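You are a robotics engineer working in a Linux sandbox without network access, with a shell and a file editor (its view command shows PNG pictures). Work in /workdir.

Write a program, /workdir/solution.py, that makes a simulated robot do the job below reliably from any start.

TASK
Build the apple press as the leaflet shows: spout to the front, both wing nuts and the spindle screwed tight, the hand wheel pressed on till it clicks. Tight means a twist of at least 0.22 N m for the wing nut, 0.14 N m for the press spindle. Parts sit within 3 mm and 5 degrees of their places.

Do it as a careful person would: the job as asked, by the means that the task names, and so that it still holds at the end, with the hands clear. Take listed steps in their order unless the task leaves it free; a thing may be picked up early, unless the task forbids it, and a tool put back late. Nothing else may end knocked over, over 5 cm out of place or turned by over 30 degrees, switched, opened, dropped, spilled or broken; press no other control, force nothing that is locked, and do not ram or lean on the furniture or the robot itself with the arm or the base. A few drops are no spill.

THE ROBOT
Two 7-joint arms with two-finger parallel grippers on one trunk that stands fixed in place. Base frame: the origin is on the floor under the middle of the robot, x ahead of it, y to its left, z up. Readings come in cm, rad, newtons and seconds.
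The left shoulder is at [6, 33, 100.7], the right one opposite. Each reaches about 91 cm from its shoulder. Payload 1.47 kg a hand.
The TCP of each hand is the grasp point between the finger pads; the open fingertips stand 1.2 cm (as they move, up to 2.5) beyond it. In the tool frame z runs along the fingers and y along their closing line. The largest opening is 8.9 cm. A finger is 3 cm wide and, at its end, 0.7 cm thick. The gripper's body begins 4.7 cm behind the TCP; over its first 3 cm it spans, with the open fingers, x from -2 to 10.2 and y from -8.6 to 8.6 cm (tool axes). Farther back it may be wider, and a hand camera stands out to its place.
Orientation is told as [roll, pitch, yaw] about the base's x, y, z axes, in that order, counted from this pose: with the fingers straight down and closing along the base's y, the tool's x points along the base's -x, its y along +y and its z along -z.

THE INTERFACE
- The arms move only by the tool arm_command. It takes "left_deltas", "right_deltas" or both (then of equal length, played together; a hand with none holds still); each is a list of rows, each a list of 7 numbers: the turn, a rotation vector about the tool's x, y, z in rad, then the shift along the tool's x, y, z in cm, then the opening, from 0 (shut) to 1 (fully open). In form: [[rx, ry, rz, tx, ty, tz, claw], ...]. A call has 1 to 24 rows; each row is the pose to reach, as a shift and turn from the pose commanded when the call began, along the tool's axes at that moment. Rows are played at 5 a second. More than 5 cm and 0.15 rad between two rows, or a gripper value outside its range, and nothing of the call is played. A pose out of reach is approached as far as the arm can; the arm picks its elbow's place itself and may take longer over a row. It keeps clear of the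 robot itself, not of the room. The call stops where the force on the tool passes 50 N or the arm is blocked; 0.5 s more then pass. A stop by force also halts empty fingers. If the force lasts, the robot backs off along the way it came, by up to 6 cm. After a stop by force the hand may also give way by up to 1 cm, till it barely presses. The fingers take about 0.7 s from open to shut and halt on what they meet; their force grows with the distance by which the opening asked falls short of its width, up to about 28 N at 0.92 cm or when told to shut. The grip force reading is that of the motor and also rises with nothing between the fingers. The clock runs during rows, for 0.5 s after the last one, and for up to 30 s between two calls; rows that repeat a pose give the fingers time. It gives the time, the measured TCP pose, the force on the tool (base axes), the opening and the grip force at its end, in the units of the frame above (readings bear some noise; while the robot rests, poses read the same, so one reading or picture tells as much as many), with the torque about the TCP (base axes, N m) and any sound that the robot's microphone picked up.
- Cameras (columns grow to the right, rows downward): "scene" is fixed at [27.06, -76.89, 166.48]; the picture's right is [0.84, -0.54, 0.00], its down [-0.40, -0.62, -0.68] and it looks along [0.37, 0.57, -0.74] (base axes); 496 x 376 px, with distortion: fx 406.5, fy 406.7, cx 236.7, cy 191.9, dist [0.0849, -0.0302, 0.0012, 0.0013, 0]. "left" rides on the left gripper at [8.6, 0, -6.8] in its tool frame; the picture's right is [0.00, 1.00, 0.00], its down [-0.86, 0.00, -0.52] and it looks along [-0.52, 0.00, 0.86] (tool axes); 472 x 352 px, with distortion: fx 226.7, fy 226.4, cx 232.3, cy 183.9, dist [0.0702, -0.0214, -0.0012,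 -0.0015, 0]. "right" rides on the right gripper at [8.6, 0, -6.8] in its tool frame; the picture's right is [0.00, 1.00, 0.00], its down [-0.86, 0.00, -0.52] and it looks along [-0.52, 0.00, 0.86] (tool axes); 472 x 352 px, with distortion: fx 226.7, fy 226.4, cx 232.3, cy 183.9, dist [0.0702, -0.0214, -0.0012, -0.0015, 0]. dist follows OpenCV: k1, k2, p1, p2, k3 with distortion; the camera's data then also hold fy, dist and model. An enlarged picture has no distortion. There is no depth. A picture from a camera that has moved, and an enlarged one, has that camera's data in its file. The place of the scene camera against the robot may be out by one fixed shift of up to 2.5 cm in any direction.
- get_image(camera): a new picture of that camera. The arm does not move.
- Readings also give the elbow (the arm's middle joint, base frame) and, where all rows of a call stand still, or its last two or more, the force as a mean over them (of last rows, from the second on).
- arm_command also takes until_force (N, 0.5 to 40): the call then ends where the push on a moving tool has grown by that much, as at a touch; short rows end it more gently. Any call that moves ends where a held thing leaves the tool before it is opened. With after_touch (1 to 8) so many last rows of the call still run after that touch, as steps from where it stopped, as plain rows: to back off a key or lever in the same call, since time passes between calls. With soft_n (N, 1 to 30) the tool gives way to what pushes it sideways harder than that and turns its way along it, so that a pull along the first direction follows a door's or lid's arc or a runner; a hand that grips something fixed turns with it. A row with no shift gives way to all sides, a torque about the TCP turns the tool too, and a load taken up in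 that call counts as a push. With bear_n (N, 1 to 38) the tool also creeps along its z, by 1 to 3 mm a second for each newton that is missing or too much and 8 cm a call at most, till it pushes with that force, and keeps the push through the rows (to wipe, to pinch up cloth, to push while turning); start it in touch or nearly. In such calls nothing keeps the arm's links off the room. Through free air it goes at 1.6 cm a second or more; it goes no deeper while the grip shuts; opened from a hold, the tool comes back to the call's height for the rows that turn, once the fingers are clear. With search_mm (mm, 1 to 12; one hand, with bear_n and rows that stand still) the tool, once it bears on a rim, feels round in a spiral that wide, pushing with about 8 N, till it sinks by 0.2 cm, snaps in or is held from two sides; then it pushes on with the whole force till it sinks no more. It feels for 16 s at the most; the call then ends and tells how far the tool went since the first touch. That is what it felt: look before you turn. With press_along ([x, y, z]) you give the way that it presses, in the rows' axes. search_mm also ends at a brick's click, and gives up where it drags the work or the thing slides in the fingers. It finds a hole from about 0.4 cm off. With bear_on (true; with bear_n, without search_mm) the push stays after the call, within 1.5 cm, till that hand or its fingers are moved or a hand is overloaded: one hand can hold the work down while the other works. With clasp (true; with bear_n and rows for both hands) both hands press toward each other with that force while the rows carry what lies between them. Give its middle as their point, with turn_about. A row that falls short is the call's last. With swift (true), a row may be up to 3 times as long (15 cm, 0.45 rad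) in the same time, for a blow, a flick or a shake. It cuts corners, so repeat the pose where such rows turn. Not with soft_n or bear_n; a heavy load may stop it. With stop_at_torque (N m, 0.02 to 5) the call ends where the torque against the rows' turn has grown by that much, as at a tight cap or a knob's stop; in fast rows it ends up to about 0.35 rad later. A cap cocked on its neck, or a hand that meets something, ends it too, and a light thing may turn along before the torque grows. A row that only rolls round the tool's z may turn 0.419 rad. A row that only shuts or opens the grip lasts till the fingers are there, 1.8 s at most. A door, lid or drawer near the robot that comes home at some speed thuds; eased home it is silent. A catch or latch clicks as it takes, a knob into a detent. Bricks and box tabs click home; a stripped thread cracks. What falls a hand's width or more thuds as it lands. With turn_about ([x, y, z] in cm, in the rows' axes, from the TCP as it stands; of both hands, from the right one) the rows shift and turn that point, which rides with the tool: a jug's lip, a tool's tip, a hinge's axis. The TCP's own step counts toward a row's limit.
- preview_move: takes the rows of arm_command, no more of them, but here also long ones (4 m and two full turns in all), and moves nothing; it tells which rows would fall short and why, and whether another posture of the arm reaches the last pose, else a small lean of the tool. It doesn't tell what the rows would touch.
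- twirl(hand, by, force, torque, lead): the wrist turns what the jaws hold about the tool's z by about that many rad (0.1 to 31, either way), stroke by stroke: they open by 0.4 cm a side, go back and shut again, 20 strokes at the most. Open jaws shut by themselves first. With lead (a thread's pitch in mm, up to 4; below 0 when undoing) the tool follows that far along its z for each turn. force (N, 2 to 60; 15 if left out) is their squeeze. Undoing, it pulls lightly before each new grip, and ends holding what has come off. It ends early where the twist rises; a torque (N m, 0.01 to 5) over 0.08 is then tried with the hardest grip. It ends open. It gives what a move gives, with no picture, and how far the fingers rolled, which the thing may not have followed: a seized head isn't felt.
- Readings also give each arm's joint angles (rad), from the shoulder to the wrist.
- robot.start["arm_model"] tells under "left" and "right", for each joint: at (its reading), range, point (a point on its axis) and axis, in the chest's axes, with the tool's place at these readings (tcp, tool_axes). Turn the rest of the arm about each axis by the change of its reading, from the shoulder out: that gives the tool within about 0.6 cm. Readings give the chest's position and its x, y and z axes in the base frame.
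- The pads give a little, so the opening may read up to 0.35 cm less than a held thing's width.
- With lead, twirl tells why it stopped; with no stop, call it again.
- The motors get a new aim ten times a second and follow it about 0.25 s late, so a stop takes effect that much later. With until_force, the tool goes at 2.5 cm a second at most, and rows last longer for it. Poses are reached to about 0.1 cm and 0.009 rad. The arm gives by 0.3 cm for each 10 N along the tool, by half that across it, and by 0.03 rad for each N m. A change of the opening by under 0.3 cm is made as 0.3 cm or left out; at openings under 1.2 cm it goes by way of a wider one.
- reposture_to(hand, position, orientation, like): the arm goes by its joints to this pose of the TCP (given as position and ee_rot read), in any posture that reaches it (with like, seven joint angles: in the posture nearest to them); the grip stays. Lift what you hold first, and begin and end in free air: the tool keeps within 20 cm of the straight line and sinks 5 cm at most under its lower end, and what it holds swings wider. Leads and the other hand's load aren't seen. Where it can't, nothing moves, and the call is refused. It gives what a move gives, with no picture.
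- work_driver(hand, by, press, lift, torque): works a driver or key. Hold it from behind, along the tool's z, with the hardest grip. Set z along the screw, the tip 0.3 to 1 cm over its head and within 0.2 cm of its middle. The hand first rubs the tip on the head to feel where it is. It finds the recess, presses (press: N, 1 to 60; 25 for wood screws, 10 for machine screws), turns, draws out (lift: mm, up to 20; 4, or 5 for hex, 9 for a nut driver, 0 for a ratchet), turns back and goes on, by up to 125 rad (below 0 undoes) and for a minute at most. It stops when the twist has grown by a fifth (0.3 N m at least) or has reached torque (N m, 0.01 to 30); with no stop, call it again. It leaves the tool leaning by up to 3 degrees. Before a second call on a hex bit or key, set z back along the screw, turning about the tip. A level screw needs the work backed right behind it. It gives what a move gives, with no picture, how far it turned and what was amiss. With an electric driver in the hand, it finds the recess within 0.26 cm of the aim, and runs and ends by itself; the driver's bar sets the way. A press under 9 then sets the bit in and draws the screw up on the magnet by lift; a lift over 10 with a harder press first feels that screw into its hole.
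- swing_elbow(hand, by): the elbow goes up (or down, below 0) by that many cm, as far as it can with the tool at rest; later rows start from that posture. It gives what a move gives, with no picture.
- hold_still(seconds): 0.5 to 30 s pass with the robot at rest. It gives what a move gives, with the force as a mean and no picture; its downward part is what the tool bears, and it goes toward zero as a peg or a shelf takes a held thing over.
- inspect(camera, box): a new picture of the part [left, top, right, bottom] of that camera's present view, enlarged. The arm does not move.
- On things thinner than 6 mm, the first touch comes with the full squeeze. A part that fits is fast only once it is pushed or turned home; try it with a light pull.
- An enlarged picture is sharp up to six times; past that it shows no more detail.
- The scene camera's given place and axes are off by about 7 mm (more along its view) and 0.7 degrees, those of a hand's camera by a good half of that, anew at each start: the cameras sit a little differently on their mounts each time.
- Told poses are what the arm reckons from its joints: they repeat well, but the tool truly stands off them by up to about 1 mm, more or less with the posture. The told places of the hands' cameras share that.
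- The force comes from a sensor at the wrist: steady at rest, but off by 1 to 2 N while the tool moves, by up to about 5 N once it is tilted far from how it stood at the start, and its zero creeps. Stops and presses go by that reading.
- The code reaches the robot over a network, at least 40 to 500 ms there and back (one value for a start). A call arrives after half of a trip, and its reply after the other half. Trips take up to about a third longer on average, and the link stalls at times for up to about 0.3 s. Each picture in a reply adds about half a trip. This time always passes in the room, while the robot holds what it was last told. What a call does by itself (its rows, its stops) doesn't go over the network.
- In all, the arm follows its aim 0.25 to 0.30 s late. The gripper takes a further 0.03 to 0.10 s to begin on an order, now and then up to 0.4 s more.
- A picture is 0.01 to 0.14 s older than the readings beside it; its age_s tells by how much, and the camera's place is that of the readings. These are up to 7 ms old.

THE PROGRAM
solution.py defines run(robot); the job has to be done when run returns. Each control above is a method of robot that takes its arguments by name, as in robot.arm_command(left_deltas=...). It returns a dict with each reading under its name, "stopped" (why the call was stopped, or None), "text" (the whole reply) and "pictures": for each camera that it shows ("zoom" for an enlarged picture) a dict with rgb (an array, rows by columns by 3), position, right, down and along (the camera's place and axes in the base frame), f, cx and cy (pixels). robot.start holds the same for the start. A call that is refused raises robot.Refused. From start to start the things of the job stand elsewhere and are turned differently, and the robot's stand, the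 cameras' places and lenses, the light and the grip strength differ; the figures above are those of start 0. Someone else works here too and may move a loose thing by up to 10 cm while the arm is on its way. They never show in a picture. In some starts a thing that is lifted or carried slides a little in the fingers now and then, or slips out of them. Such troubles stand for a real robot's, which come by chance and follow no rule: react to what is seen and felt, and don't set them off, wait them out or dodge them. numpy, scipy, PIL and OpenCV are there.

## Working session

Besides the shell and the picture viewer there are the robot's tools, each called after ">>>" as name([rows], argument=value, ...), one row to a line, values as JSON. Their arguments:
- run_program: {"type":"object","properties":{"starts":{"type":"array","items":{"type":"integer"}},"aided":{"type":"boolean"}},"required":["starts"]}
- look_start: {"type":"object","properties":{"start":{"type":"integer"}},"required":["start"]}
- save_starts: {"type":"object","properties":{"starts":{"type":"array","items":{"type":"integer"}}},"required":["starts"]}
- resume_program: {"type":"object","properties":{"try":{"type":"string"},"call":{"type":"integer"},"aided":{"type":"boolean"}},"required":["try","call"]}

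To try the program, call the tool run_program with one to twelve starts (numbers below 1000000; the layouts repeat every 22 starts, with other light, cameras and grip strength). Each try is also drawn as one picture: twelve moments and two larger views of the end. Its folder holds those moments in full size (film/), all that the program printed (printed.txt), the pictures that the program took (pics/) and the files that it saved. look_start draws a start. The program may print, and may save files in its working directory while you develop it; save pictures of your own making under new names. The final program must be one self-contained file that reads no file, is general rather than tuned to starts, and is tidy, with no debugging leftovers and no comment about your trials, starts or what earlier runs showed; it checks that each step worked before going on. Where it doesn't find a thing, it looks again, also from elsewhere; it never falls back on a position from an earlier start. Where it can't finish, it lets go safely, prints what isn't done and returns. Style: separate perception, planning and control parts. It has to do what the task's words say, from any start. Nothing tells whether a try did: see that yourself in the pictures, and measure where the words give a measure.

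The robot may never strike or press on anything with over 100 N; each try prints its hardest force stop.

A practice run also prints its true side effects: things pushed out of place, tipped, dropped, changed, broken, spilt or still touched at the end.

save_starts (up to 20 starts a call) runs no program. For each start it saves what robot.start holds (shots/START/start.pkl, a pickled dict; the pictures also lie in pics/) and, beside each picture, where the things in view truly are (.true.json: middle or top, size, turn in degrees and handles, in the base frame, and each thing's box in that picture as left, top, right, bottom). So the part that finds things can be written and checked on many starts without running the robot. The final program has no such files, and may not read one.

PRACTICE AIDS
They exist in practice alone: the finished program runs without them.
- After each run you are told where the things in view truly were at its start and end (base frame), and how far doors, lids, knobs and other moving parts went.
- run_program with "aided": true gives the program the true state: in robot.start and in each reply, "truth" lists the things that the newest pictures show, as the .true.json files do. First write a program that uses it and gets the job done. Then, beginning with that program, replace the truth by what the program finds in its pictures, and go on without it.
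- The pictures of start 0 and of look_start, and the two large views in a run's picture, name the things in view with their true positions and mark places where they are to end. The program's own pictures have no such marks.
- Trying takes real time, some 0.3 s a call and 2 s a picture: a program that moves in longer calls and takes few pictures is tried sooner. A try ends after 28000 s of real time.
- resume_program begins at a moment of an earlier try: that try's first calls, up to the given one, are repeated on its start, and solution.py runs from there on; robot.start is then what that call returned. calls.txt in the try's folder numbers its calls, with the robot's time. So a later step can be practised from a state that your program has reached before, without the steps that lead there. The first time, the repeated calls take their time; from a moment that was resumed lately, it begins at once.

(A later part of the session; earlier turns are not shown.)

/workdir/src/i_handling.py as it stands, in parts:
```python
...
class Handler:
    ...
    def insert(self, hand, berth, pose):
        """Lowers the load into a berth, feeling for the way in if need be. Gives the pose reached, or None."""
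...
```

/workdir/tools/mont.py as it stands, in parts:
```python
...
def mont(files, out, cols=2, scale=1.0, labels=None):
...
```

```bash
cd /workdir && cat tools/mont.py tools/env.py; cat runs/056_start14/pics/182_zoom.json; ls runs/056_start14/pics | grep png | sort -n | sed -n '50,120p' | tr '\n' ' '; cat src/i_*.py src/j_*.py
```

```text
import sys, cv2, numpy as np
def mont(files, out, cols=2, scale=1.0, labels=None):
    ims=[cv2.imread(f) if isinstance(f,str) else f for f in files]
    ims=[cv2.resize(i,None,fx=scale,fy=scale,interpolation=cv2.INTER_CUBIC if scale>1 else cv2.INTER_AREA) for i in ims]
    h=max(i.shape[0] for i in ims); w=max(i.shape[1] for i in ims)
    rows=(len(ims)+cols-1)//cols
    M=np.zeros((rows*h,cols*w,3),np.uint8)
    for k,i in enumerate(ims):
        M[k//cols*h:k//cols*h+i.shape[0],k%cols*w:k%cols*w+i.shape[1]]=i
        if labels: cv2.putText(M,str(labels[k]),(k%cols*w+3,k//cols*h+14),cv2.FONT_HERSHEY_SIMPLEX,0.45,(0,255,255),1)
    cv2.imwrite(out,M)
if __name__=='__main__':
    mont(sys.argv[4:],sys.argv[1],int(sys.argv[2]),float(sys.argv[3]),['' for f in sys.argv[4:]])
import os,sys,glob,json,pickle,time; os.environ['OMP_NUM_THREADS']='1'; os.environ['OPENBLAS_NUM_THREADS']='1'
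sys.path.insert(0,'/workdir/tools')
for _f in sorted(glob.glob('/workdir/src/[a-z]_*.py')): exec(compile(open(_f).read(),_f,'exec'))
cv2.setNumThreads(1); np.set_printoptions(suppress=True,linewidth=200,precision=3)
from mont import mont
def load(run,n):
    d=pickle.load(open(glob.glob(f'/workdir/runs/{run}/v{n:03d}.pkl')[0],'rb')); d['pic']=list(d['pictures'].values())[0]; return d
def toolpose(d):
    h=d['hand']; T=shift(*d[h+'_position']); T[:3,:3]=Rotation.from_euler('xyz',d[h+'_ee_rot']).as_matrix()@np.diag([-1,1,-1]); return T
def truth(s):
    T={}
    for c in('scene','left','right'):
        for t in json.load(open(f'/workdir/shots/{s}/pics/000_{c}.true.json'))['things']: T[(t['name'],tuple(t['centre']))]=t
    out=[]
    for t in T.values():
        n=t['name'].split()[-1]; P=shift(*t['centre'][:2],t['foot_top_z'][0])@turn(z=t['yaw']*DEG)
        out.append((n,P@shift(0,1.6) if n=='pan' else P))
    return out
def draw(v,items,sc=1.0,col=(0,255,0)):
    im=cv2.resize(np.clip(v.rgb[:,:,::-1],0,255).astype('u1'),None,fx=sc,fy=sc,interpolation=cv2.INTER_CUBIC)
    for sh,po in items:
        P,_=v.contour(sh,po,[o for o in items if o[1] is not po])
        for x,y in (v.project(P)+.5)*sc-.5: cv2.circle(im,(int(round(x*16)),int(round(y*16))),9,col,-1,cv2.LINE_AA,4)
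    return im
def vload(run,n):
    d=pickle.load(open(glob.glob(f'/workdir/runs/{run}*/v{n:04d}.pkl')[0],'rb'))
    v=View(d,d['tool']@d['mount'],[(finger_screen(round(d['width'],1)),d['tool'])],1.0,d['distance']); v.d=d
    v.rgb=v.rgb*np.float32(d['balance']); v.things=[Thing(KINDS[k],p,pl) for k,p,pl in d['things']]; return v
def bgr(v,gamma=1.0): return (255*(np.clip(v.rgb[:,:,::-1],0,255)/255)**gamma).astype('u1')
def sload(run,tag):
    st=pickle.load(open(glob.glob(f'/workdir/runs/{run}*/state_{tag}.pkl')[0],'rb'))
    s0=st['start']; chest=frame(s0['chest position'],s0['chest axes'])
    arms={n:Arm(s0['arm_model'][n],chest) for n in('right','left')}
    sc=Scene(st['level'],Solid('table',0,200,outline=st['table']),[Thing(KINDS[k],p,pl) for k,p,pl in st['things']])
    for t,k in zip(sc.things,st.get('hosts',[])): t.host=None if k is None else sc.things[k]
    return Planner(arms,sc),sc
def chain(pl,thing,goal):
    for k in range(4):
        t=time.time(); m=pl.next_move(thing,goal)
        if m is None: print('  NONE %.1fs'%(time.time()-t)); return False
        print('  c%.1f %s w%.1f t%.0f>%.0f'%(m.cost,m.take.hand,m.take.grip.site.width,180-tilt_of(m.take.tool)/DEG,180-tilt_of(m.leave.tool)/DEG),m.leave.part[:3,3].round(1),'tilt %.0f'%(tilt_of(m.leave.part)/DEG),m.target is goal,'%.1fs'%(time.time()-t))
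        thing.pose,thing.host=m.leave.part,m.target.host
        if m.target is goal: return True
def survey_views(run,small=True):
    d=glob.glob(f'/workdir/runs/{run}*')[0]; st=pickle.load(open(d+'/state_found.pkl','rb')); out=[]
    for k,f in enumerate(sorted(glob.glob(d+'/pics/*_zoom.json'),key=lambda f:int(os.path.basename(f).split('_')[0]))[6:21]):
        if (k%3!=0)!=small: continue
        j=json.load(open(f)); j['rgb']=cv2.imread(f[:-4]+'png')[:,:,::-1]; mount,bal,_=st['hands'][STATIONS[k//3][0]]
        tool=frame(j['position'],[j['right'],j['down'],j['along']]); u,_,w=np.linalg.svd(tool[:3,:3]); tool[:3,:3]=u@w; tool=tool@inv(CAMERA_MOUNT)
        out.append(View(j,tool@mount,[(finger_screen(8.9),tool)],bal))
    return out
211_zoom.png 216_zoom.png 223_zoom.png 225_zoom.png 229_zoom.png 233_zoom.png 234_zoom.png 235_zoom.png 238_zoom.png 239_zoom.png 240_zoom.png 246_zoom.png 247_zoom.png 248_zoom.png 251_zoom.png 252_zoom.png 253_zoom.png 257_zoom.png 258_zoom.png 259_zoom.png 265_zoom.png 270_zoom.png 275_zoom.png 280_zoom.png 281_zoom.png 282_zoom.png 286_zoom.png 287_zoom.png 288_zoom.png 295_zoom.png 296_zoom.png 297_zoom.png 302_zoom.png 303_zoom.png 304_zoom.png 306_zoom.png 307_zoom.png 308_zoom.png 314_zoom.png 316_zoom.png 326_zoom.png 333_zoom.png 334_zoom.png 335_zoom.png 339_zoom.png 340_zoom.png 341_zoom.png 349_zoom.png 350_zoom.png 351_zoom.png 354_zoom.png 355_zoom.png 356_zoom.png 360_zoom.png 361_zoom.png 362_zoom.png 367_zoom.png 369_zoom.png 373_zoom.png 376_zoom.png 377_zoom.png 378_zoom.png 380_zoom.png 381_zoom.png 382_zoom.png 388_zoom.png 389_zoom.png 390_zoom.png 392_zoom.png 393_zoom.png 394_zoom.png 

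# ======================================================================================
# Control: taking parts up, putting them down, screwing and pressing
# ======================================================================================

TOUCH, BUMP, DRAG = 5.0, 8.0, 38.0
SEATED, MOST_GIVE = 0.4, 4.4


@dataclass(frozen=True)
class Thread:
    """The pitch (mm) of a screw, the torque (N m) with which it is tightened, and the number of the site for that."""
    pitch: float
    torque: float
    site: int


def between_pads(hand, thing, hold):
    """A thing's pose in the hand, once the jaws have pushed it to their middle."""
    grasp = inv(hand.pose) @ thing.pose
    return shift(y=-apply(grasp, hold.grip.site.at[:3, 3])[1]) @ grasp


class Handler:
    """Takes parts from berth to berth and fastens them, checking each stage by sight and touch."""

    def __init__(self, mover, lookout):
        self.mover, self.lookout = mover, lookout
        self.scene, self.planner, self.hands = mover.scene, mover.planner, mover.hands

    def reach_for(self, thing, hold, spreads):
        """Brings an open hand round a thing, by a fresh look at it, and gives that hand."""
        hand, thing.pose = self.hands[hold.hand], hold.part
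        with self.planner.on_trial(hold):
            self.mover.travel(hand, hold.standoff, hold.joints, hold.opening)
            if not self.lookout.sight(hand, thing, spreads):
                raise Lost(thing)
        thing.pose = nearest_twin(thing.kind, thing.pose, hold.part)
        tool = thing.pose @ hold.grip.tool
        if gap(tool, hold.tool)[0] > 0.8 or gap(tool, hold.tool)[1] > 6 * DEG:
            raise Trouble("the %s stands otherwise than was planned for" % thing.kind.name)
        tool = shift(z=-hold.grip.site.sink) @ tool
        hand.go(shift(*hold.away) @ tool)
        if hand.feel(tool, SLOW, BUMP) and hand.feel(tool, SLOW, BUMP):
            self.back_off(hand, thing, hold)
        return hand

    def back_off(self, hand, thing, hold):
        hand.open_to(hold.opening)
        hand.go(shift(*hold.away) @ thing.pose @ hold.grip.tool)
        self.planner.ban(hold)
        raise Lost(thing, "could not be gripped")

    def grip(self, thing, hold, spreads=ON_LEVEL):
        hand = self.reach_for(thing, hold, spreads)
        hand.shut()
        width = hold.grip.site.width
        if abs(hand.width - width + 0.1) > min(0.4, 0.6 * width):
            self.back_off(hand, thing, hold)
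        return hand

    def take(self, thing, move):
        hand = self.grip(thing, move.take)
        self.mover.sounds.clear()
        hand.load, hand.grasp, hand.span, thing.host = thing, between_pads(hand, thing, move.take), hand.width, None
        hand.go(shift(z=move.source.entry + HOVER) @ hand.aim, 2 * SLOW)
        self.lookout.check_grasp(hand)
        return hand

    def aim(self, hand, berth, pose, spreads):
        """Where the load has to go, by a fresh look at it and at what is to receive it."""
        self.lookout.check_grasp(hand)
        if berth.host is None:
            return pose
        before = berth.host.pose
        self.lookout.check_host(hand, berth.host, spreads)
        return berth.host.pose @ inv(before) @ pose

    def lower(self, hand, pose, entry):
        """Lowers the load to a pose till it bears, and gives by how much it stands proud."""
        tool = pose @ inv(hand.grasp)
        hand.go(shift(z=entry + 0.4) @ tool, SLOW)
        heights = np.arange(entry + 0.4, -1.2, -CREEP)
        heights = heights[(heights > entry - 0.6) | (heights < 0.6) | (np.arange(len(heights)) % 3 == 0)]
        proud = np.inf
        for _ in range(4):
            hand.follow(shifted(tool, heights[heights < hand.aim[2, 3] - tool[2, 3], None] * UP), until_force=TOUCH)
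            before, proud = proud, hand.load.pose[2, 3] - pose[2, 3]
            if proud < 0.12 or before - proud < 0.08:
                break
        return proud

    def insert(self, hand, berth, pose):
        """Lowers the load into a berth, feeling for the way in if need be. Gives the pose reached, or None."""
        for spreads in (NEAR_LEVEL, ON_LEVEL):
            pose = self.aim(hand, berth, pose, spreads)
            touch = self.lower(hand, pose, berth.entry)
            if touch < (SEATED if berth.host else HOVER):
                return pose
            if berth.host:
                hand.seek(BUMP, 3)
                proud = hand.load.pose[2, 3] - pose[2, 3]
                if proud < SEATED + np.clip(touch - berth.entry, 0, SEATED):
                    hand.feel(shift(z=proud) @ pose @ inv(hand.grasp), CREEP, 3.0)
                    return pose
            hand.go(shift(z=pose[2, 3] + berth.entry + HOVER - hand.load.pose[2, 3]) @ hand.aim, SLOW)
        return None

    def let_go(self, hand, hold):
        hand.relax()
        hand.load = None
        hand.open_to(hold.opening)
        hand.go(shift(*hold.away) @ hand.aim, 2 * SLOW)

    def put(self, hand, hold, berth):
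        """Leaves the load in a berth."""
        thing = hand.load
        self.mover.travel(hand, shift(z=berth.entry + HOVER) @ hold.part @ inv(hand.grasp), hold.joints)
        pose = self.insert(hand, berth, hold.part)
        if pose is None:
            self.planner.ban(hold)
            raise Lost(berth.host or thing, "did not take the " + thing.kind.name if berth.host else "found no footing")
        self.let_go(hand, hold)
        thing.pose, thing.host = pose @ inv(hold.part) @ berth.rest, berth.host
        if not (self.lookout.sight(hand, thing, AS_LEFT) or self.lookout.confirm(thing, AS_LEFT)):
            raise Lost(thing)

    def carry(self, thing, plan):
        """Makes the move that `plan` gives."""
        move = self.planner.routable(thing, plan)
        self.put(self.take(thing, move), move.leave, move.target)
        return move

    def bring(self, thing, goal):
        """Brings a part to its goal, changing the grip on the way where that is needed."""
        for _ in range(4):
            if self.carry(thing, lambda: self.planner.next_move(thing, goal)).target is goal:
                return
        raise Trouble("the %s did not get to its place" % thing.kind.name)

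    def nudge(self, thing, hold, change):
        """Slides a part a little on its seat, if it can be gripped."""
        pose = thing.pose
        with contextlib.suppress(Trouble):
            hand = self.grip(thing, hold)
            try:
                hand.go(change @ thing.pose @ inv(between_pads(hand, thing, hold)), CREEP)
                pose = change @ pose
            finally:
                self.let_go(hand, hold)
        thing.pose = nearest_twin(thing.kind, thing.pose, pose)
        self.scene.move(thing, pose)

    def set_down(self, hand):
        """Lays whatever the jaws still hold on a free part of the table, and opens them."""
        thing = hand.load
        hand.span = 0.0
        hand.call("hold_still", seconds=1.0)
        if hand.width > 0.15:
            self.mover.travel(hand, *self.planner.free_ground(hand.name, hand.pose, hand.balls, [thing]))
            hand.feel(shift(z=-4 * HOVER) @ hand.aim, SLOW / 2, TOUCH)
            hand.relax()
        hand.load = None
        hand.open_to(hand.width + 2.4)

    def pull(self, base, hold, offset):
        """Drags the base by one of its posts; the aim runs ahead, as the arm gives under the load."""
        hand = self.grip(base, hold)
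        start, way = hand.aim, unit(offset)
        for _ in range(4):
            missing = min(way @ (offset - (hand.pose - start)[:3, 3]), MOST_GIVE - gap(hand.aim, hand.pose)[0])
            if missing < 0.3 or hand.feel(shift(*missing * way) @ hand.aim, SLOW, DRAG):
                break
        moved = (hand.pose - start)[:3, 3] * (1, 1, 0)
        post = np.argmin(np.linalg.norm(posts_of(base.pose) - start[:3, 3], axis=1))
        base.pose = dragged(base.pose, post, moved)[-1]
        self.let_go(hand, hold)
        if not self.lookout.sight(hand, base, reach=1.5):
            raise Lost(base)

    def run_down(self, thing, seat, thread):
        """Turns a part that stands on its thread till it meets its seat."""
        hold = self.planner.turning_hold(thing, seat)
        hand = self.reach_for(thing, hold, ON_AXIS)
        for _ in range(8):
            stopped = hand.twirl(4 * PI, thread.pitch)
            hand.open_to(hold.opening)
            gripped = hand.pose @ inv(hold.grip.tool)
            thing.pose = shift(*thing.pose[:2, 3], gripped[2, 3]) @ turn(z=yaw_of(gripped))
            if not self.lookout.sight(hand, thing, ON_AXIS) or stopped:
                break
            hand.go(nearest_twin(thing.kind, thing.pose, gripped) @ hold.grip.tool, SLOW)
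        hand.go(shift(*hold.away) @ hand.aim, 2 * SLOW)
        if abs(thing.pose[2, 3] - seat[2, 3]) > SEATED:
            raise Trouble("the %s has not gone down to its seat" % thing.kind.name)
        thing.pose = shift(z=seat[2, 3] - thing.pose[2, 3]) @ thing.pose

    def tighten(self, thing, seat, thread):
        """Tightens a seated screw in a grip that can't slide round it."""
        hold = self.planner.turning_hold(thing, seat, thread.site)
        hand = self.grip(thing, hold, ON_AXIS)
        tight = hand.twist(thread.torque)
        self.let_go(hand, hold)
        if not (self.lookout.sight(hand, thing, ON_AXIS) and tight):
            raise Trouble("the %s is not tight" % thing.kind.name)
        thing.pose = shift(z=seat[2, 3] - thing.pose[2, 3]) @ thing.pose

    def press(self, thing, seat):
        """Pushes a part home with the shut fingers, harder and harder till it is heard to snap on."""
        hold = self.planner.turning_hold(thing, seat)
        hand, top = self.hands[hold.hand], corners_of(thing)[:, 2].max()
        tool = shift(z=top + fingertip(0) - hold.tool[2, 3]) @ hold.tool
        self.mover.travel(hand, shift(z=HOVER) @ tool, hold.joints, 0)
        hand.open_to(0)
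        hand.feel(shift(z=-HOVER) @ tool, SLOW / 2, TOUCH)
        for force in (20.0, 30.0, 40.0, None):
            if not self.mover.heard_snap():
                hand.relax()
                hand.follow(line(hand.aim, shift(z=-MOST_GIVE) @ hand.aim, 0.21), **({"until_force": force} if force else {}))
        hand.relax()
        hand.go(shift(z=3.0) @ tool, 2 * SLOW)
        if not self.mover.heard_snap():
            raise Trouble("the %s did not snap on" % thing.kind.name)
        thing.pose = shift(z=seat[2, 3] - thing.pose[2, 3]) @ thing.pose


# ======================================================================================
# Control: the steps of the leaflet
# ======================================================================================

ATTEMPTS = 10
NUT_THREAD, SPINDLE_THREAD = Thread(1.25, 0.33, -1), Thread(1.75, 0.21, 0)
CONCENTRIC = ("pan", "disc", "hoop", "plate")
CLOSELY, WELL_ENOUGH = 0.14, 0.21


@dataclass(eq=False)
class Step:
    """A part goes to `place` in the frame of its host, over the length `entry`.

    A part that is fastened first rests higher by `travel`; it is then screwed down or, with no thread, pressed down.
    With `centring`, the step ends with a check that the round parts stand that near to the middle of the base.
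    """
    title: str
    part: str
    host: str = None
    place: np.ndarray = None
    entry: float = 0.0
    travel: float = 0.0
    thread: Thread = None
    centring: float = None


def leaflet():
    sides = {"first": -POST_X, "second": POST_X}
    yield Step("base within reach", "base")
    yield Step("juice pan", "pan", "base", shift(z=BASE_TOP), 1.3, centring=CLOSELY)
    yield Step("basket disc", "disc", "pan", shift(z=PAN_FLOOR), 1.2, centring=CLOSELY)
    for number, k in enumerate((2, 6, 1, 3, 5, 7, 0, 4), 1):
        yield Step("stave %d" % number, "stave", "disc", slot(k), DISC_FACE - SLOT_FLOOR,
                   centring=CLOSELY if number == 8 else None)
    yield Step("basket hoop", "hoop", "disc", shift(z=SLOT_FLOOR + STAVE_LENGTH - HOOP_RECESS), HOOP_RECESS, centring=CLOSELY)
    yield Step("pressing plate", "plate", "base", shift(z=BASE_TOP + PAN_FLOOR + DISC_TOP), 5.2, centring=CLOSELY)
    for side, x in sides.items():
        yield Step(side + " spacer", "spacer", "base", shift(x, 0, POST_TOP), ROD_TOP - POST_TOP)
    yield Step("cross beam", "beam", "base", shift(z=BEAM_LEVEL), ROD_TOP - BEAM_LEVEL)
    for side, x in sides.items():
        seat = BEAM_LEVEL + BEAM_TOP
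        yield Step(side + " wing nut", "nut", "base", shift(x, 0, seat), NUT_SLIDE, ROD_TOP - NUT_SLIDE - seat, NUT_THREAD)
    yield Step("spindle", "spindle", "beam", shift(z=BUSH_TOP - THREAD_LENGTH), SPINDLE_SLIDE,
               THREAD_LENGTH - SPINDLE_SLIDE, SPINDLE_THREAD, centring=WELL_ENOUGH)
    yield Step("hand wheel", "wheel", "spindle", shift(z=COLLAR_TOP), PIN_TOP - COLLAR_TOP - SNAP_DEPTH, SNAP_DEPTH)


def true_place(thing, scene):
    """The pose in which a round part stands in the middle of the base, and square to it if that shows.

    Once the staves are in, the disc can only be moved with the pan, so the two share what they are apart.
    """
    base = scene.one("base")
    place = shift(*base.pose[:2, 3], thing.pose[2, 3]) @ turn(z=yaw_of(base.pose if thing.kind.spins else thing.pose))
    if thing.kind.name == "pan" and scene.of("stave", True):
        disc = scene.one("disc")
        return blend(place, true_place(disc, scene) @ inv(disc.pose) @ thing.pose, 0.6)
    return place


def is_true(thing, place, tolerance):
    """Whether a round part, and the staves if it carries them, stand near enough to their places."""
    distance, angle = gap(thing.pose, place)
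    lever = SLOT_RADIUS if thing.kind.name in ("pan", "disc") else 0.0
    return distance < tolerance and angle < 3.5 * DEG and distance + lever * angle < tolerance + 0.06


class Assembly:
    """Works through the leaflet, and tries a step again when something has gone wrong."""

    def __init__(self, robot):
        self.mover = Mover(robot)
        self.lookout = Lookout(self.mover)
        self.handler = Handler(self.mover, self.lookout)
        self.scene, self.planner = self.mover.scene, self.mover.planner
        self.steps, self.fitted, self.finished = list(leaflet()), {}, {}

    def undone(self):
        return [step for step in self.steps if self.finished.get(step) not in self.scene.things]

    def place_base(self):
        scene, planner, base = self.scene, self.planner, self.scene.one("base")
        walk = Walk(planner)
        way = walk.plan()
        keep_out = [(base.kind.shape, pose) for pose in way[::3] + way[-1:]]
        for thing in [t for t in scene.things if t is not base and t.kind.sites and walk.room(way, [t]).min() < 1.0]:
            self.handler.carry(thing, lambda: planner.move_aside(thing, keep_out))
        for _ in range(20):
            pull = walk.shortfall(base.pose) > 0 and walk.next_pull(base.pose, scene.things, (7, 5, 3, 1.5))
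            if not pull:
                break
            self.handler.pull(base, walk.hold(*pull), pull[1])
        return base

    def fit_part(self, step):
        """Brings a part to where it rests before it is fastened, and checks that it sits there."""
        scene, host, place = self.scene, self.scene.one(step.host), shift(z=step.travel) @ step.place
        goal = Berth(host.pose @ place, step.entry, host)
        loose = scene.of(step.part, False)
        thing = self.planner.easiest([t for t in loose if t.host is host] or loose, goal)
        self.handler.bring(thing, goal)
        distance, angle = gap(thing.pose, host.pose @ place)
        if step.part not in CONCENTRIC and (distance > 0.25 or angle > 3.5 * DEG):
            raise Trouble("the %s sits askew" % step.part)
        return thing

    def true_up(self, tolerance):
        """Centres on the base the round parts, which have some play in their seats; the lowest comes first."""
        base, hidden = self.scene.one("base"), "plate" if self.scene.of("beam", True) else None
        things = [thing for name in CONCENTRIC if name != hidden for thing in self.scene.of(name, True)]
        for allowed in np.linspace(tolerance, WELL_ENOUGH, 6):
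            self.lookout.compare(base, things)
            for thing in things:
                place = true_place(thing, self.scene)
                hold = not is_true(thing, place, allowed) and self.planner.holds(thing, Berth(thing.pose)).best()
                if hold:
                    self.handler.nudge(thing, hold, place @ inv(thing.pose))
                    break
            else:
                return

    def work_on(self, step):
        scene = self.scene
        if self.fitted.get(step) not in scene.things:
            if not scene.of(step.part, False):
                self.lookout.find(KINDS[step.part])
            self.fitted[step] = self.fit_part(step) if step.host else self.place_base()
            self.fitted[step].placed = True
        thing = self.fitted[step]
        if step.thread:
            self.handler.run_down(thing, thing.host.pose @ step.place, step.thread)
            self.handler.tighten(thing, thing.host.pose @ step.place, step.thread)
        elif step.travel:
            self.handler.press(thing, thing.host.pose @ step.place)
        if step.centring:
            self.true_up(step.centring)
        self.finished[step] = thing

    def free_hands(self):
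        """Sets down what is still held, and gives those things."""
        loads = [(hand, hand.load) for hand in self.mover.hands.values() if hand.load]
        for hand, _ in loads:
            self.handler.set_down(hand)
        return [load for _, load in loads]

    def attempt(self, step, lost):
        """One attempt at a step; `lost` lists the things that have to be looked for first."""
        try:
            for thing in self.free_hands():
                lost[:] = [other for other in lost if other is not thing] + [thing]
            while lost:
                self.lookout.recover(lost.pop())
            self.work_on(step)
            self.planner.banned.clear()
        except Trouble as trouble:
            print("%s: %s" % (step.title, trouble))
            lost += [trouble.thing] if isinstance(trouble, Lost) else []

    def build(self):
        self.mover.unfold()
        self.lookout.get_bearings()
        self.go_on()

    def go_on(self):
        attempts, lost = collections.Counter(), []
        while (steps := self.undone()) and attempts[steps[0]] < ATTEMPTS:
            attempts[steps[0]] += 1
            self.attempt(steps[0], lost)

    def withdraw(self):
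        """Lets go of everything and takes the hands out of the way."""
        with contextlib.suppress(Trouble):
            self.free_hands()
        for hand in self.mover.hands.values():
            with contextlib.suppress(Trouble):
                self.mover.rest(hand)


def run(robot):
    assembly = Assembly(robot)
    try:
        assembly.build()
    except Trouble as trouble:
        print(trouble)
    finally:
        assembly.withdraw()
    undone = assembly.undone()
    print("Not done: " + ", ".join(step.title for step in undone) if undone else "The press is built.")cat: runs/056_start14/pics/182_zoom.json: No such file or directory
```

```bash
cd /workdir && ls runs/056_start14/pics | grep png | sort -n | sed -n '40,56p' | tr '\n' ' '; cd runs/056_start14/pics; cat 211_zoom.json; python3 - <<'EOF'
import sys,glob; sys.path.insert(0,'/workdir/tools')
from mont import mont
fs=sorted(glob.glob('*_zoom.png'),key=lambda f:int(f.split('_')[0]))
fs=[f for f in fs if 195<=int(f.split('_')[0])<=235][:9]
print(fs)
mont(fs,'/workdir/tmp/m.png',3,0.85,fs)
EOF
```

```text
135_zoom.png 141_zoom.png 144_zoom.png 156_zoom.png 160_zoom.png 171_zoom.png 178_zoom.png 188_zoom.png 195_zoom.png 205_zoom.png 211_zoom.png 216_zoom.png 223_zoom.png 225_zoom.png 229_zoom.png 233_zoom.png 234_zoom.png {"position": [66.49, 27.54, 90.21], "right": [0.9938, 0.1116, -0.0003], "down": [0.1024, -0.9108, 0.4001], "along": [0.0443, -0.3975, -0.9165], "f": 315.4, "cx": 149.7, "cy": 199.9, "age_s": 0.045}['195_zoom.png', '205_zoom.png', '211_zoom.png', '216_zoom.png', '223_zoom.png', '225_zoom.png', '229_zoom.png', '233_zoom.png', '234_zoom.png']
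```

View /workdir/tmp/m.png

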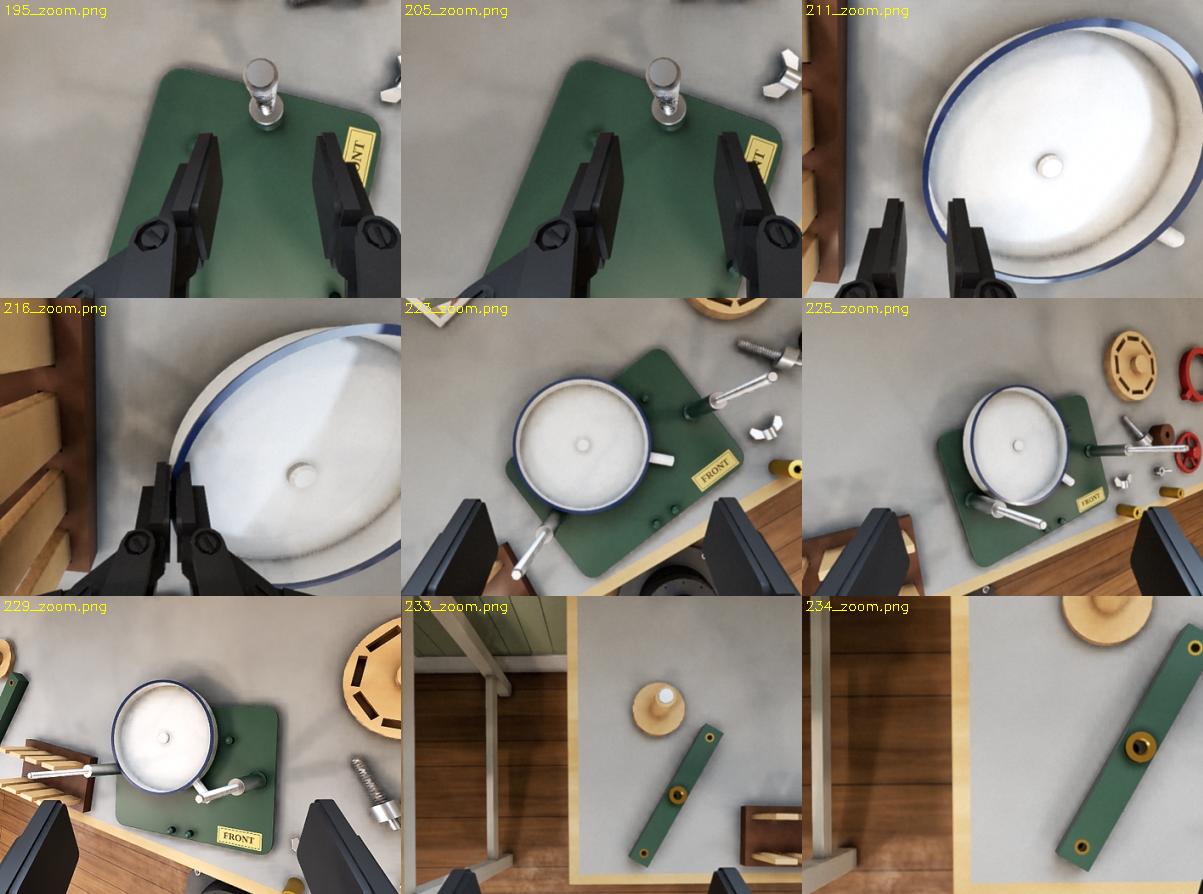

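```bash
cd /workdir && sed -n 1,255p src/b_parts.py
```

```text
# ======================================================================================
# Catalogue: the parts of the press and the hand
# ======================================================================================

POST_X, POST_TOP, ROD_TOP, BASE_TOP = 10.76, 9.5, 17.9, 1.29
PAN_FLOOR, DISC_FACE, DISC_TOP, SLOT_RADIUS, SLOT_FLOOR = 0.4, 1.8, 3.2, 4.9, 0.6
STAVE_LENGTH, SPACER_LENGTH, BEAM_TOP, BUSH_TOP = 7.5, 4.0, 2.4, 3.2
THREAD_LENGTH, COLLAR_TOP, PIN_TOP, HOLDER_FLOOR = 5.4, 7.0, 8.22, 0.5
HOOP_RECESS, HUB_TOP = 1.4, 2.6
BEAM_LEVEL, NUT_SLIDE, SPINDLE_SLIDE, SNAP_DEPTH = POST_TOP + SPACER_LENGTH, 1.25, 4.4, 0.12
FLIP = turn(x=PI)


@dataclass
class Site:
    """A place where the jaws can close on a part: across the y of `at`, coming along its -z or askew of it.

    The fingertips reach one of the `depths` beyond it; askew, the pads may stand off sideways by `offsets`.
    With `sink`, they are lowered that much more, so as to sweep the table as they shut.
    """
    at: np.ndarray
    width: float
    depths: tuple
    cost: float = 0.0
    askew: float = 90 * DEG
    offsets: tuple = (0, 0.5, 0.95)
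    sink: float = 0.0


@dataclass
class Kind:
    """A kind of thing.

    `stances` are the ways it can rest on the table, each with the range of yaws that change its outline much;
    `spins` are turns about its own axis that show only in details, and `twins` are turns that leave it the same.
    `tipped` lists leaning poses from which it falls upright when it is let go.
    """
    name: str
    shape: Shape
    colour: str
    stances: list
    twins: list = field(default_factory=lambda: [EYE])
    sites: list = field(default_factory=list)
    count: int = 1
    spins: list = field(default_factory=list)
    tipped: list = field(default_factory=list)

    @property
    def steady(self):
        """The stances in which it may be set down for a while, each with the range of yaws that differ."""
        return {"pan": [(EYE, 2 * PI)], "hoop": [(EYE, PI)], "disc": [(EYE, PI / 4)], "plate": self.stances[:1],
                "spacer": self.stances[:1], "stave": self.stances[:1], "nut": self.stances[:1]}.get(self.name, self.stances)


def turns(count, flips=False):
    return [turn(z=2 * PI * k / count) @ flip
            for k in range(count) for flip in ([EYE, flips] if flips is not False else [EYE])]


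def spins(period, step=3):
    return [turn(z=a * DEG) for a in np.arange(0, period, step)]


def on_side(height, lean=0.0):
    return shift(z=height) @ turn(x=PI / 2 - lean)


def base_kind():
    solids = [Solid("green", 0, BASE_TOP, outline=rectangle(13, 9.5, 1.95, 5), bevel=(0, 0.15))]
    for side in (-1, 1):
        post = shift(side * POST_X)
        solids += [Solid("green", BASE_TOP, 1.9, 1.19, bevel=(0, 0.3), at=post),
                   Solid("steel", BASE_TOP, POST_TOP, 0.9, at=post), Solid("steel", POST_TOP, ROD_TOP, 0.37, at=post)]
        solids += [Solid("green", BASE_TOP, 2.47, 0.46, bevel=(0, 0.3), at=shift(side * x, y))
                   for x, y in ((1.52, -8.55), (7.1, 4.97))]
    label = line_mark(rectangle(3.0, 1.13), BASE_TOP, 0.2, shift(8.54, -7.84))
    sites = [Site(shift(side * POST_X, 0, POST_TOP - 1.2) @ spin, 1.8, (1.4,), 0.0, 45 * DEG, (0,))
             for side in (-1, 1) for spin in turns(24)[:12]]
    return Kind("base", Shape(solids, 0.4, [label]), "green", [(EYE, PI)], sites=sites, spins=turns(2))


def pan_kind():
    solids = [Solid("white", 0, 2.19, 8.0, 7.69), Solid("blue", 2.19, 2.4, 8.0, 7.69),
              Solid("white", PAN_FLOOR, 1.1, 0.8, bevel=(0, 0.2)),
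              Solid("white", 7.9, 11.2, 0.6, at=shift(z=0.84) @ turn(x=PI / 2))]
    shape = Shape(solids + [Solid("white", 0, PAN_FLOOR, 7.9)], 0.4, drawn=solids)
    sites = [Site(spin @ shift(0, 7.77, 1.5), 0.47, (0.85, 0.6, 0.35), askew=40 * DEG) for spin in turns(24)]
    sites += [Site(shift(0, -10.8, 0.84) @ turn(z=PI / 2), 1.2, (0.5,), 30.0, 40 * DEG, (0,))]
    return Kind("pan", shape, "blue", [(EYE, 0)], sites=sites, spins=spins(360))


def slot(k):
    return turn(z=k * PI / 4) @ shift(0, SLOT_RADIUS, SLOT_FLOOR)


def disc_kind():
    solids = [Solid("wood", 0, DISC_FACE, 6.3, bevel=(0, 0.08)), Solid("wood", DISC_FACE, DISC_TOP, 1.58, bevel=(0, 0.1))]
    slots = [line_mark(rectangle(1.62, 0.42), DISC_FACE - SLOT_FLOOR, 0.25, slot(k)) for k in range(8)]
    sites = [Site(shift(z=2.55) @ turn(z=k * PI / 12), 3.16, (0.6, 0.35), askew=45 * DEG) for k in range(3)]
    return Kind("disc", Shape(solids, 0.3, slots), "wood", [(EYE, 0)], turns(8), sites, spins=spins(45))


def stave_kind():
    twins = turns(2, about((0, 0, STAVE_LENGTH / 2), FLIP))
    end = edge_rows(spread((1.57, -0.3, 0.03), (1.57, 0.3, 0.03), 0.15), (0, 1, 0), (1, 0, 0), -UP, True)
    shape = Shape([Solid("wood", 0, STAVE_LENGTH, outline=rectangle(1.6, 0.4, 0.1), bevel=(0.1, 0.1))], 0.2,
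                  [moved_rows(twin, end) for twin in twins])
    sites = [Site(shift(z=6.3), 0.8, (1.0, 0.5)),
             Site(shift(z=6.4) @ turn(z=PI / 2), 3.2, (0.9, 0.4, 0.1), 0.8, offsets=(0, 0.5, -0.8, -1.2))]
    stances = [(on_side(0.4), PI), (on_side(1.6) @ turn(z=PI / 2), PI), (EYE, PI)]
    return Kind("stave", shape, "wood", stances, twins, sites, 8)


def hoop_kind():
    wall, flange = Solid("red", 0, 1.62, 6.02, 5.8), Solid("red", HOOP_RECESS, 1.62, 6.0, 4.7)
    lugs = [Solid("red", 0.2, 1.4, outline=rectangle(0.8, 1.05, 0.1), bevel=(0.08, 0.08), at=spin @ shift(0, 6.75))
            for spin in turns(2)]
    opening = flange.edges(0.3)
    opening = opening[(np.hypot(opening[:, 0], opening[:, 1]) < 5) & (opening[:, 12] > 0)]
    shape = Shape([wall, flange] + lugs, 0.3, [opening], [Solid("red", 0, 1.62, 6.02)] + lugs)
    sites = [Site(shift(0, y, 1.0) @ turn(z=PI / 2), 1.6, (0.8, 0.5, 0.25), 0.5, 50 * DEG) for y in (7.1, 7.7)]
    sites += [Site(turn(z=a * DEG) @ shift(0, 5.34, 1.0), 1.45, (0.8, 0.4), 3.0, 50 * DEG) for a in range(30, 151, 15)]
    return Kind("hoop", shape, "red", [(EYE, 0)], turns(2), sites, spins=spins(180))


def plate_kind():
    solids = [Solid("wood", 0, 1.18, 4.35, bevel=(0.1, 0.1)), Solid("wood", 1.18, 6.1, 1.59, bevel=(0, 0.2)),
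              Solid("steel", 6.1, 6.2, 1.04)]
    return Kind("plate", Shape(solids, 0.25), "wood", [(EYE, 0), (on_side(3.92, 29.5 * DEG) @ shift(z=-0.3), 2 * PI)],
                turns(24), [Site(shift(z=4.8), 3.18, (1.3, 0.7))])


def spacer_kind():
    ends = [round_mark(0.54, 0, 0.15, at) for at in (shift(z=SPACER_LENGTH), FLIP)]
    shape = Shape([Solid("brass", 0, SPACER_LENGTH, 1.09)], 0.15, ends)
    return Kind("spacer", shape, "brass", [(EYE, 0), (on_side(1.09), PI)],
                turns(24, about((0, 0, SPACER_LENGTH / 2), FLIP)),
                [Site(shift(z=3.0), 2.18, (1.0, 0.5), offsets=(0, 0.5, -0.7))], 2)


def beam_kind():
    solids = [block("green", (-12.6, 12.6), (-1.7, 1.7), (0, BEAM_TOP)), Solid("brass", BEAM_TOP, BUSH_TOP, 1.4)]
    marks = [round_mark(0.65, BUSH_TOP, 0.2)]
    marks += [round_mark(r, BEAM_TOP, 0.2, shift(side * POST_X)) for side in (-1, 1) for r in (0.7, 0.41)]
    return Kind("beam", Shape(solids, 0.35, marks), "green", [(EYE, PI)], turns(2),
                [Site(shift(z=1.5), 3.4, (1.2, 0.7), askew=40 * DEG)])


def nut_kind():
    wing = [(0.8, 0.27), (1.95, 0.77), (2.25, 1.87), (1.72, 2.24), (0.8, 1.37)]
    solids = [Solid("steel", 0, 1.32, 0.9, 0.52)]
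    solids += [Solid("steel", -0.17, 0.17, outline=wing, at=spin @ turn(x=PI / 2)) for spin in turns(2)]
    rolls = [turn(z=-17.5 * DEG), turn(z=17.5 * DEG)]
    sites = [Site(shift(z=1.87) @ turn(z=PI / 2), 4.5, (1.2, 0.7, 0.5, 0.35), offsets=(0, 0.5, -0.5, -0.7, -0.9))]
    sites += [Site(roll @ shift(z=2.2) @ turn(z=PI / 2) @ turn(y=side * PI / 2), 4.4, (0.74,), 2.0, 0, sink=0.4)
              for roll in rolls for side in (-1, 1)]
    sites += [Site(roll @ shift(z=1.12) @ turn(x=side * PI / 2), 2.24, (0.7,), 6.0, 0)
              for roll in [EYE] + rolls for side in (-1, 1)]
    sites += [Site(shift(z=1.32), 1.8, (0.85,), 30.0, 0)]
    stances = [(EYE, PI)] + [(on_side(0.9) @ roll, 2 * PI) for roll in [EYE] + rolls]
    return Kind("nut", Shape(solids, 0.1), "steel", stances, turns(2), sites, 2,
                tipped=[about((0, 0.9, 0), turn(x=-32 * DEG))])


def spindle_kind():
    solids = [Solid("steel", 0, THREAD_LENGTH, 0.56, bevel=(0.2, 0)),
              Solid("steel", THREAD_LENGTH, COLLAR_TOP, outline=polygon(1.4, 12), at=turn(z=PI / 12)),
              Solid("steel", COLLAR_TOP, PIN_TOP, 0.49, bevel=(0, 0.12))]
    around = np.pad(polygon(1.0, 16), ((0, 0), (0, 1)))
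    ridges = [edge_rows(0.6 * around + UP * z, np.cross(UP, around), around, around, True) for z in np.arange(0.2, 5.1, 0.3)]
    sites = [Site(shift(z=COLLAR_TOP - 0.8), 2.7, (0.9, 0.5), offsets=(0, 0.5, -0.5, -0.9)),
             Site(shift(z=COLLAR_TOP + 0.75), 0.98, (0.5,), 1.5, offsets=(0, 1.2)),
             Site(shift(z=THREAD_LENGTH - 1.7), 1.16, (0.5,), 2.0, offsets=(0, -0.9))]
    stances = [(on_side(0.55, 8.5 * DEG), 2 * PI)]
    return Kind("spindle", Shape(solids, 0.15, ridges), "steel", stances, turns(12), sites, spins=spins(30, 5))


def wheel_kind():
    solids = [Solid("red", 0, 1.0, 4.57, 3.77, bevel=(0.23, 0.23)), Solid("red", 0, HUB_TOP, 1.3, bevel=(0, 0.23))]
    solids += [Solid("red", 1.2, 3.9, 0.3, at=spin @ shift(z=0.55) @ turn(y=PI / 2)) for spin in turns(5)]
    sites = [Site(shift(z=1.8) @ turn(z=k * 14.4 * DEG), 2.6, (0.7, 0.4), askew=45 * DEG) for k in range(5)]
    return Kind("wheel", Shape(solids, 0.25), "red", [(EYE, 0)], turns(5), sites, spins=spins(72, 4))


def rack_slots(rack):
    return [rack @ shift(4.6 * (i - 1.5), y, 0.6) for i in range(4) for y in (-3.2, 3.2)]


KINDS = {kind.name: kind for kind in (
    base_kind(), beam_kind(), pan_kind(), disc_kind(), hoop_kind(), wheel_kind(), plate_kind(),
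    Kind("rack", Shape([block("brown", (-9.5, 9.5), (-5, 5), (0, 1.8))], 0.4), "brown", [(EYE, PI)], turns(2)),
    stave_kind(),
    Kind("holder", Shape([Solid("brown", 0, 2.8, 2.2)], 0.2, [round_mark(0.65, 2.8, 0.2)]), "brown", [(EYE, 0)]),
    spacer_kind(), spindle_kind(), nut_kind())}

FULL_OPENING = 8.88
CAMERA_MOUNT = shift(8.63, 0, -6.8) @ turn(y=-31.25 * DEG) @ turn(z=PI / 2)


def fingertip(opening):
    """How far the fingertips stand beyond the TCP; the linkage carries them forward as it shuts."""
    return np.sqrt(5.5 ** 2 - (opening / 2 - 0.893) ** 2) - 2.97


@functools.lru_cache(None)
def finger_outline(opening):
    """The two fingers as the hand's camera sees them, in the tool frame."""
    tip, solids = fingertip(opening) - 0.04, []
    for side in turns(2):
        at = side @ shift(0, opening / 2, tip) @ turn(x=-PI / 2)
        solids += [Solid("black", 0, 0.23, outline=rectangle(1.51, 1.876, 0.284, 3) + (0, 1.95), bevel=(0.05, 0), at=at),
                   Solid("black", 0.23, 0.705, outline=rectangle(1.584, 1.95, 0.334, 3) + (0, 1.95), at=at),
                   Solid("black", 0.705, 1.36, outline=rectangle(0.857, 2, 0.686, 4) + (0, 2.8), at=at)]
    shape = Shape(solids, 0.12)
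    shape.edges = shape.edges[shape.edges[:, 2] > tip - 2.9]
    shape.edges[:, 12] = 0
    return shape


@functools.lru_cache(None)
def finger_screen(opening):
    """Blocks that cover all that the fingers hide in the hand's picture, in the tool frame."""
    tip, y, solids = fingertip(opening), opening / 2, []
    for side in turns(2):
        solids += [block("black", (-1.65, 1.65), (y - 0.03, y + 0.8), (tip - 4.0, tip + 0.05), side),
                   block("black", (-0.95, 0.95), (y, y + 1.45), (tip - 4.0, tip - 0.7), side),
                   block("black", (-1.6, 1.6), (y - 0.1, y + 2.0), (tip - 6.0, tip - 3.8), side),
                   block("black", (-1.6, 1.6), (0.5 * y - 0.3, y + 5.0), (tip - 9.0, tip - 4.8), side)]
    return Shape(solids, 3.0, drawn=[])


@functools.lru_cache(None)
def hand_balls(opening):
    """Balls (x, y, z, radius) that cover the hand, in the tool frame; those on the pads have no radius."""
    tip, y = fingertip(opening), opening / 2
    pad = [(x, tip - d) for x in np.linspace(-1.55, 1.55, 6) for d in np.arange(0, 4, 0.62)]
    pad = [(0.92 * x, z - 0.1) if abs(x) > 1.5 and z == tip else (x, z) for x, z in pad]
    half = [(x, y + out, z, 0) for x, z in pad for out in (0, 0.7)]
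    half += [(x, y + 1.36, tip - d, 0) for x in (-0.7, 0, 0.7) for d in np.arange(1.0, 4.2, 0.6)]
    knuckle, elbow = np.array([y + 1.1, tip - 4.7]), np.array([0.8 * y + 4.3, tip - 6.7 - 0.25 * y])
    links = np.vstack([np.linspace(knuckle, elbow, 7), np.linspace(elbow, (4.5, -8.5), 4)])
    half += [(x, *p, 0.75) for p in links for x in (-0.4, 0.4)]
    half += [(x, *p, 0.7) for p in np.linspace(knuckle, (1.8, -5.2), 5) for x in (-0.8, 0.8)]
    half += [(x * (1.2 + 0.16 * d), side * (4.1 - 0.06 * d), -5.7 - d, 1.0) for d in np.arange(0, 10, 1.5)
             for x, side in ((-1, 0.15), (-1, 0.5), (-1, 0.9), (0, 1), (1, 0.9), (1, 0.5), (1, 0.15), (0, 0.3))]
    half += [(x, side, -5.1, 0.6) for x in (-1.6, 0, 1.6) for side in (0.3, 1.0, 1.7, 2.4, 3.1)]
    half = np.array(half)
    rest = [(9.2, 0, -8.1, 2.0), (-4.4, 0, -11.9, 2.6), (0, 0, -17, 4.4), (0, 0, -21, 4.4), (0, 0, -24.5, 4.6)]
    rest += [(*p, 1.0) for p in np.linspace((8, 0, -9), (3, 0, -12.2), 5)]
    return np.vstack([half, half * (1, -1, 1, 1), rest])
```

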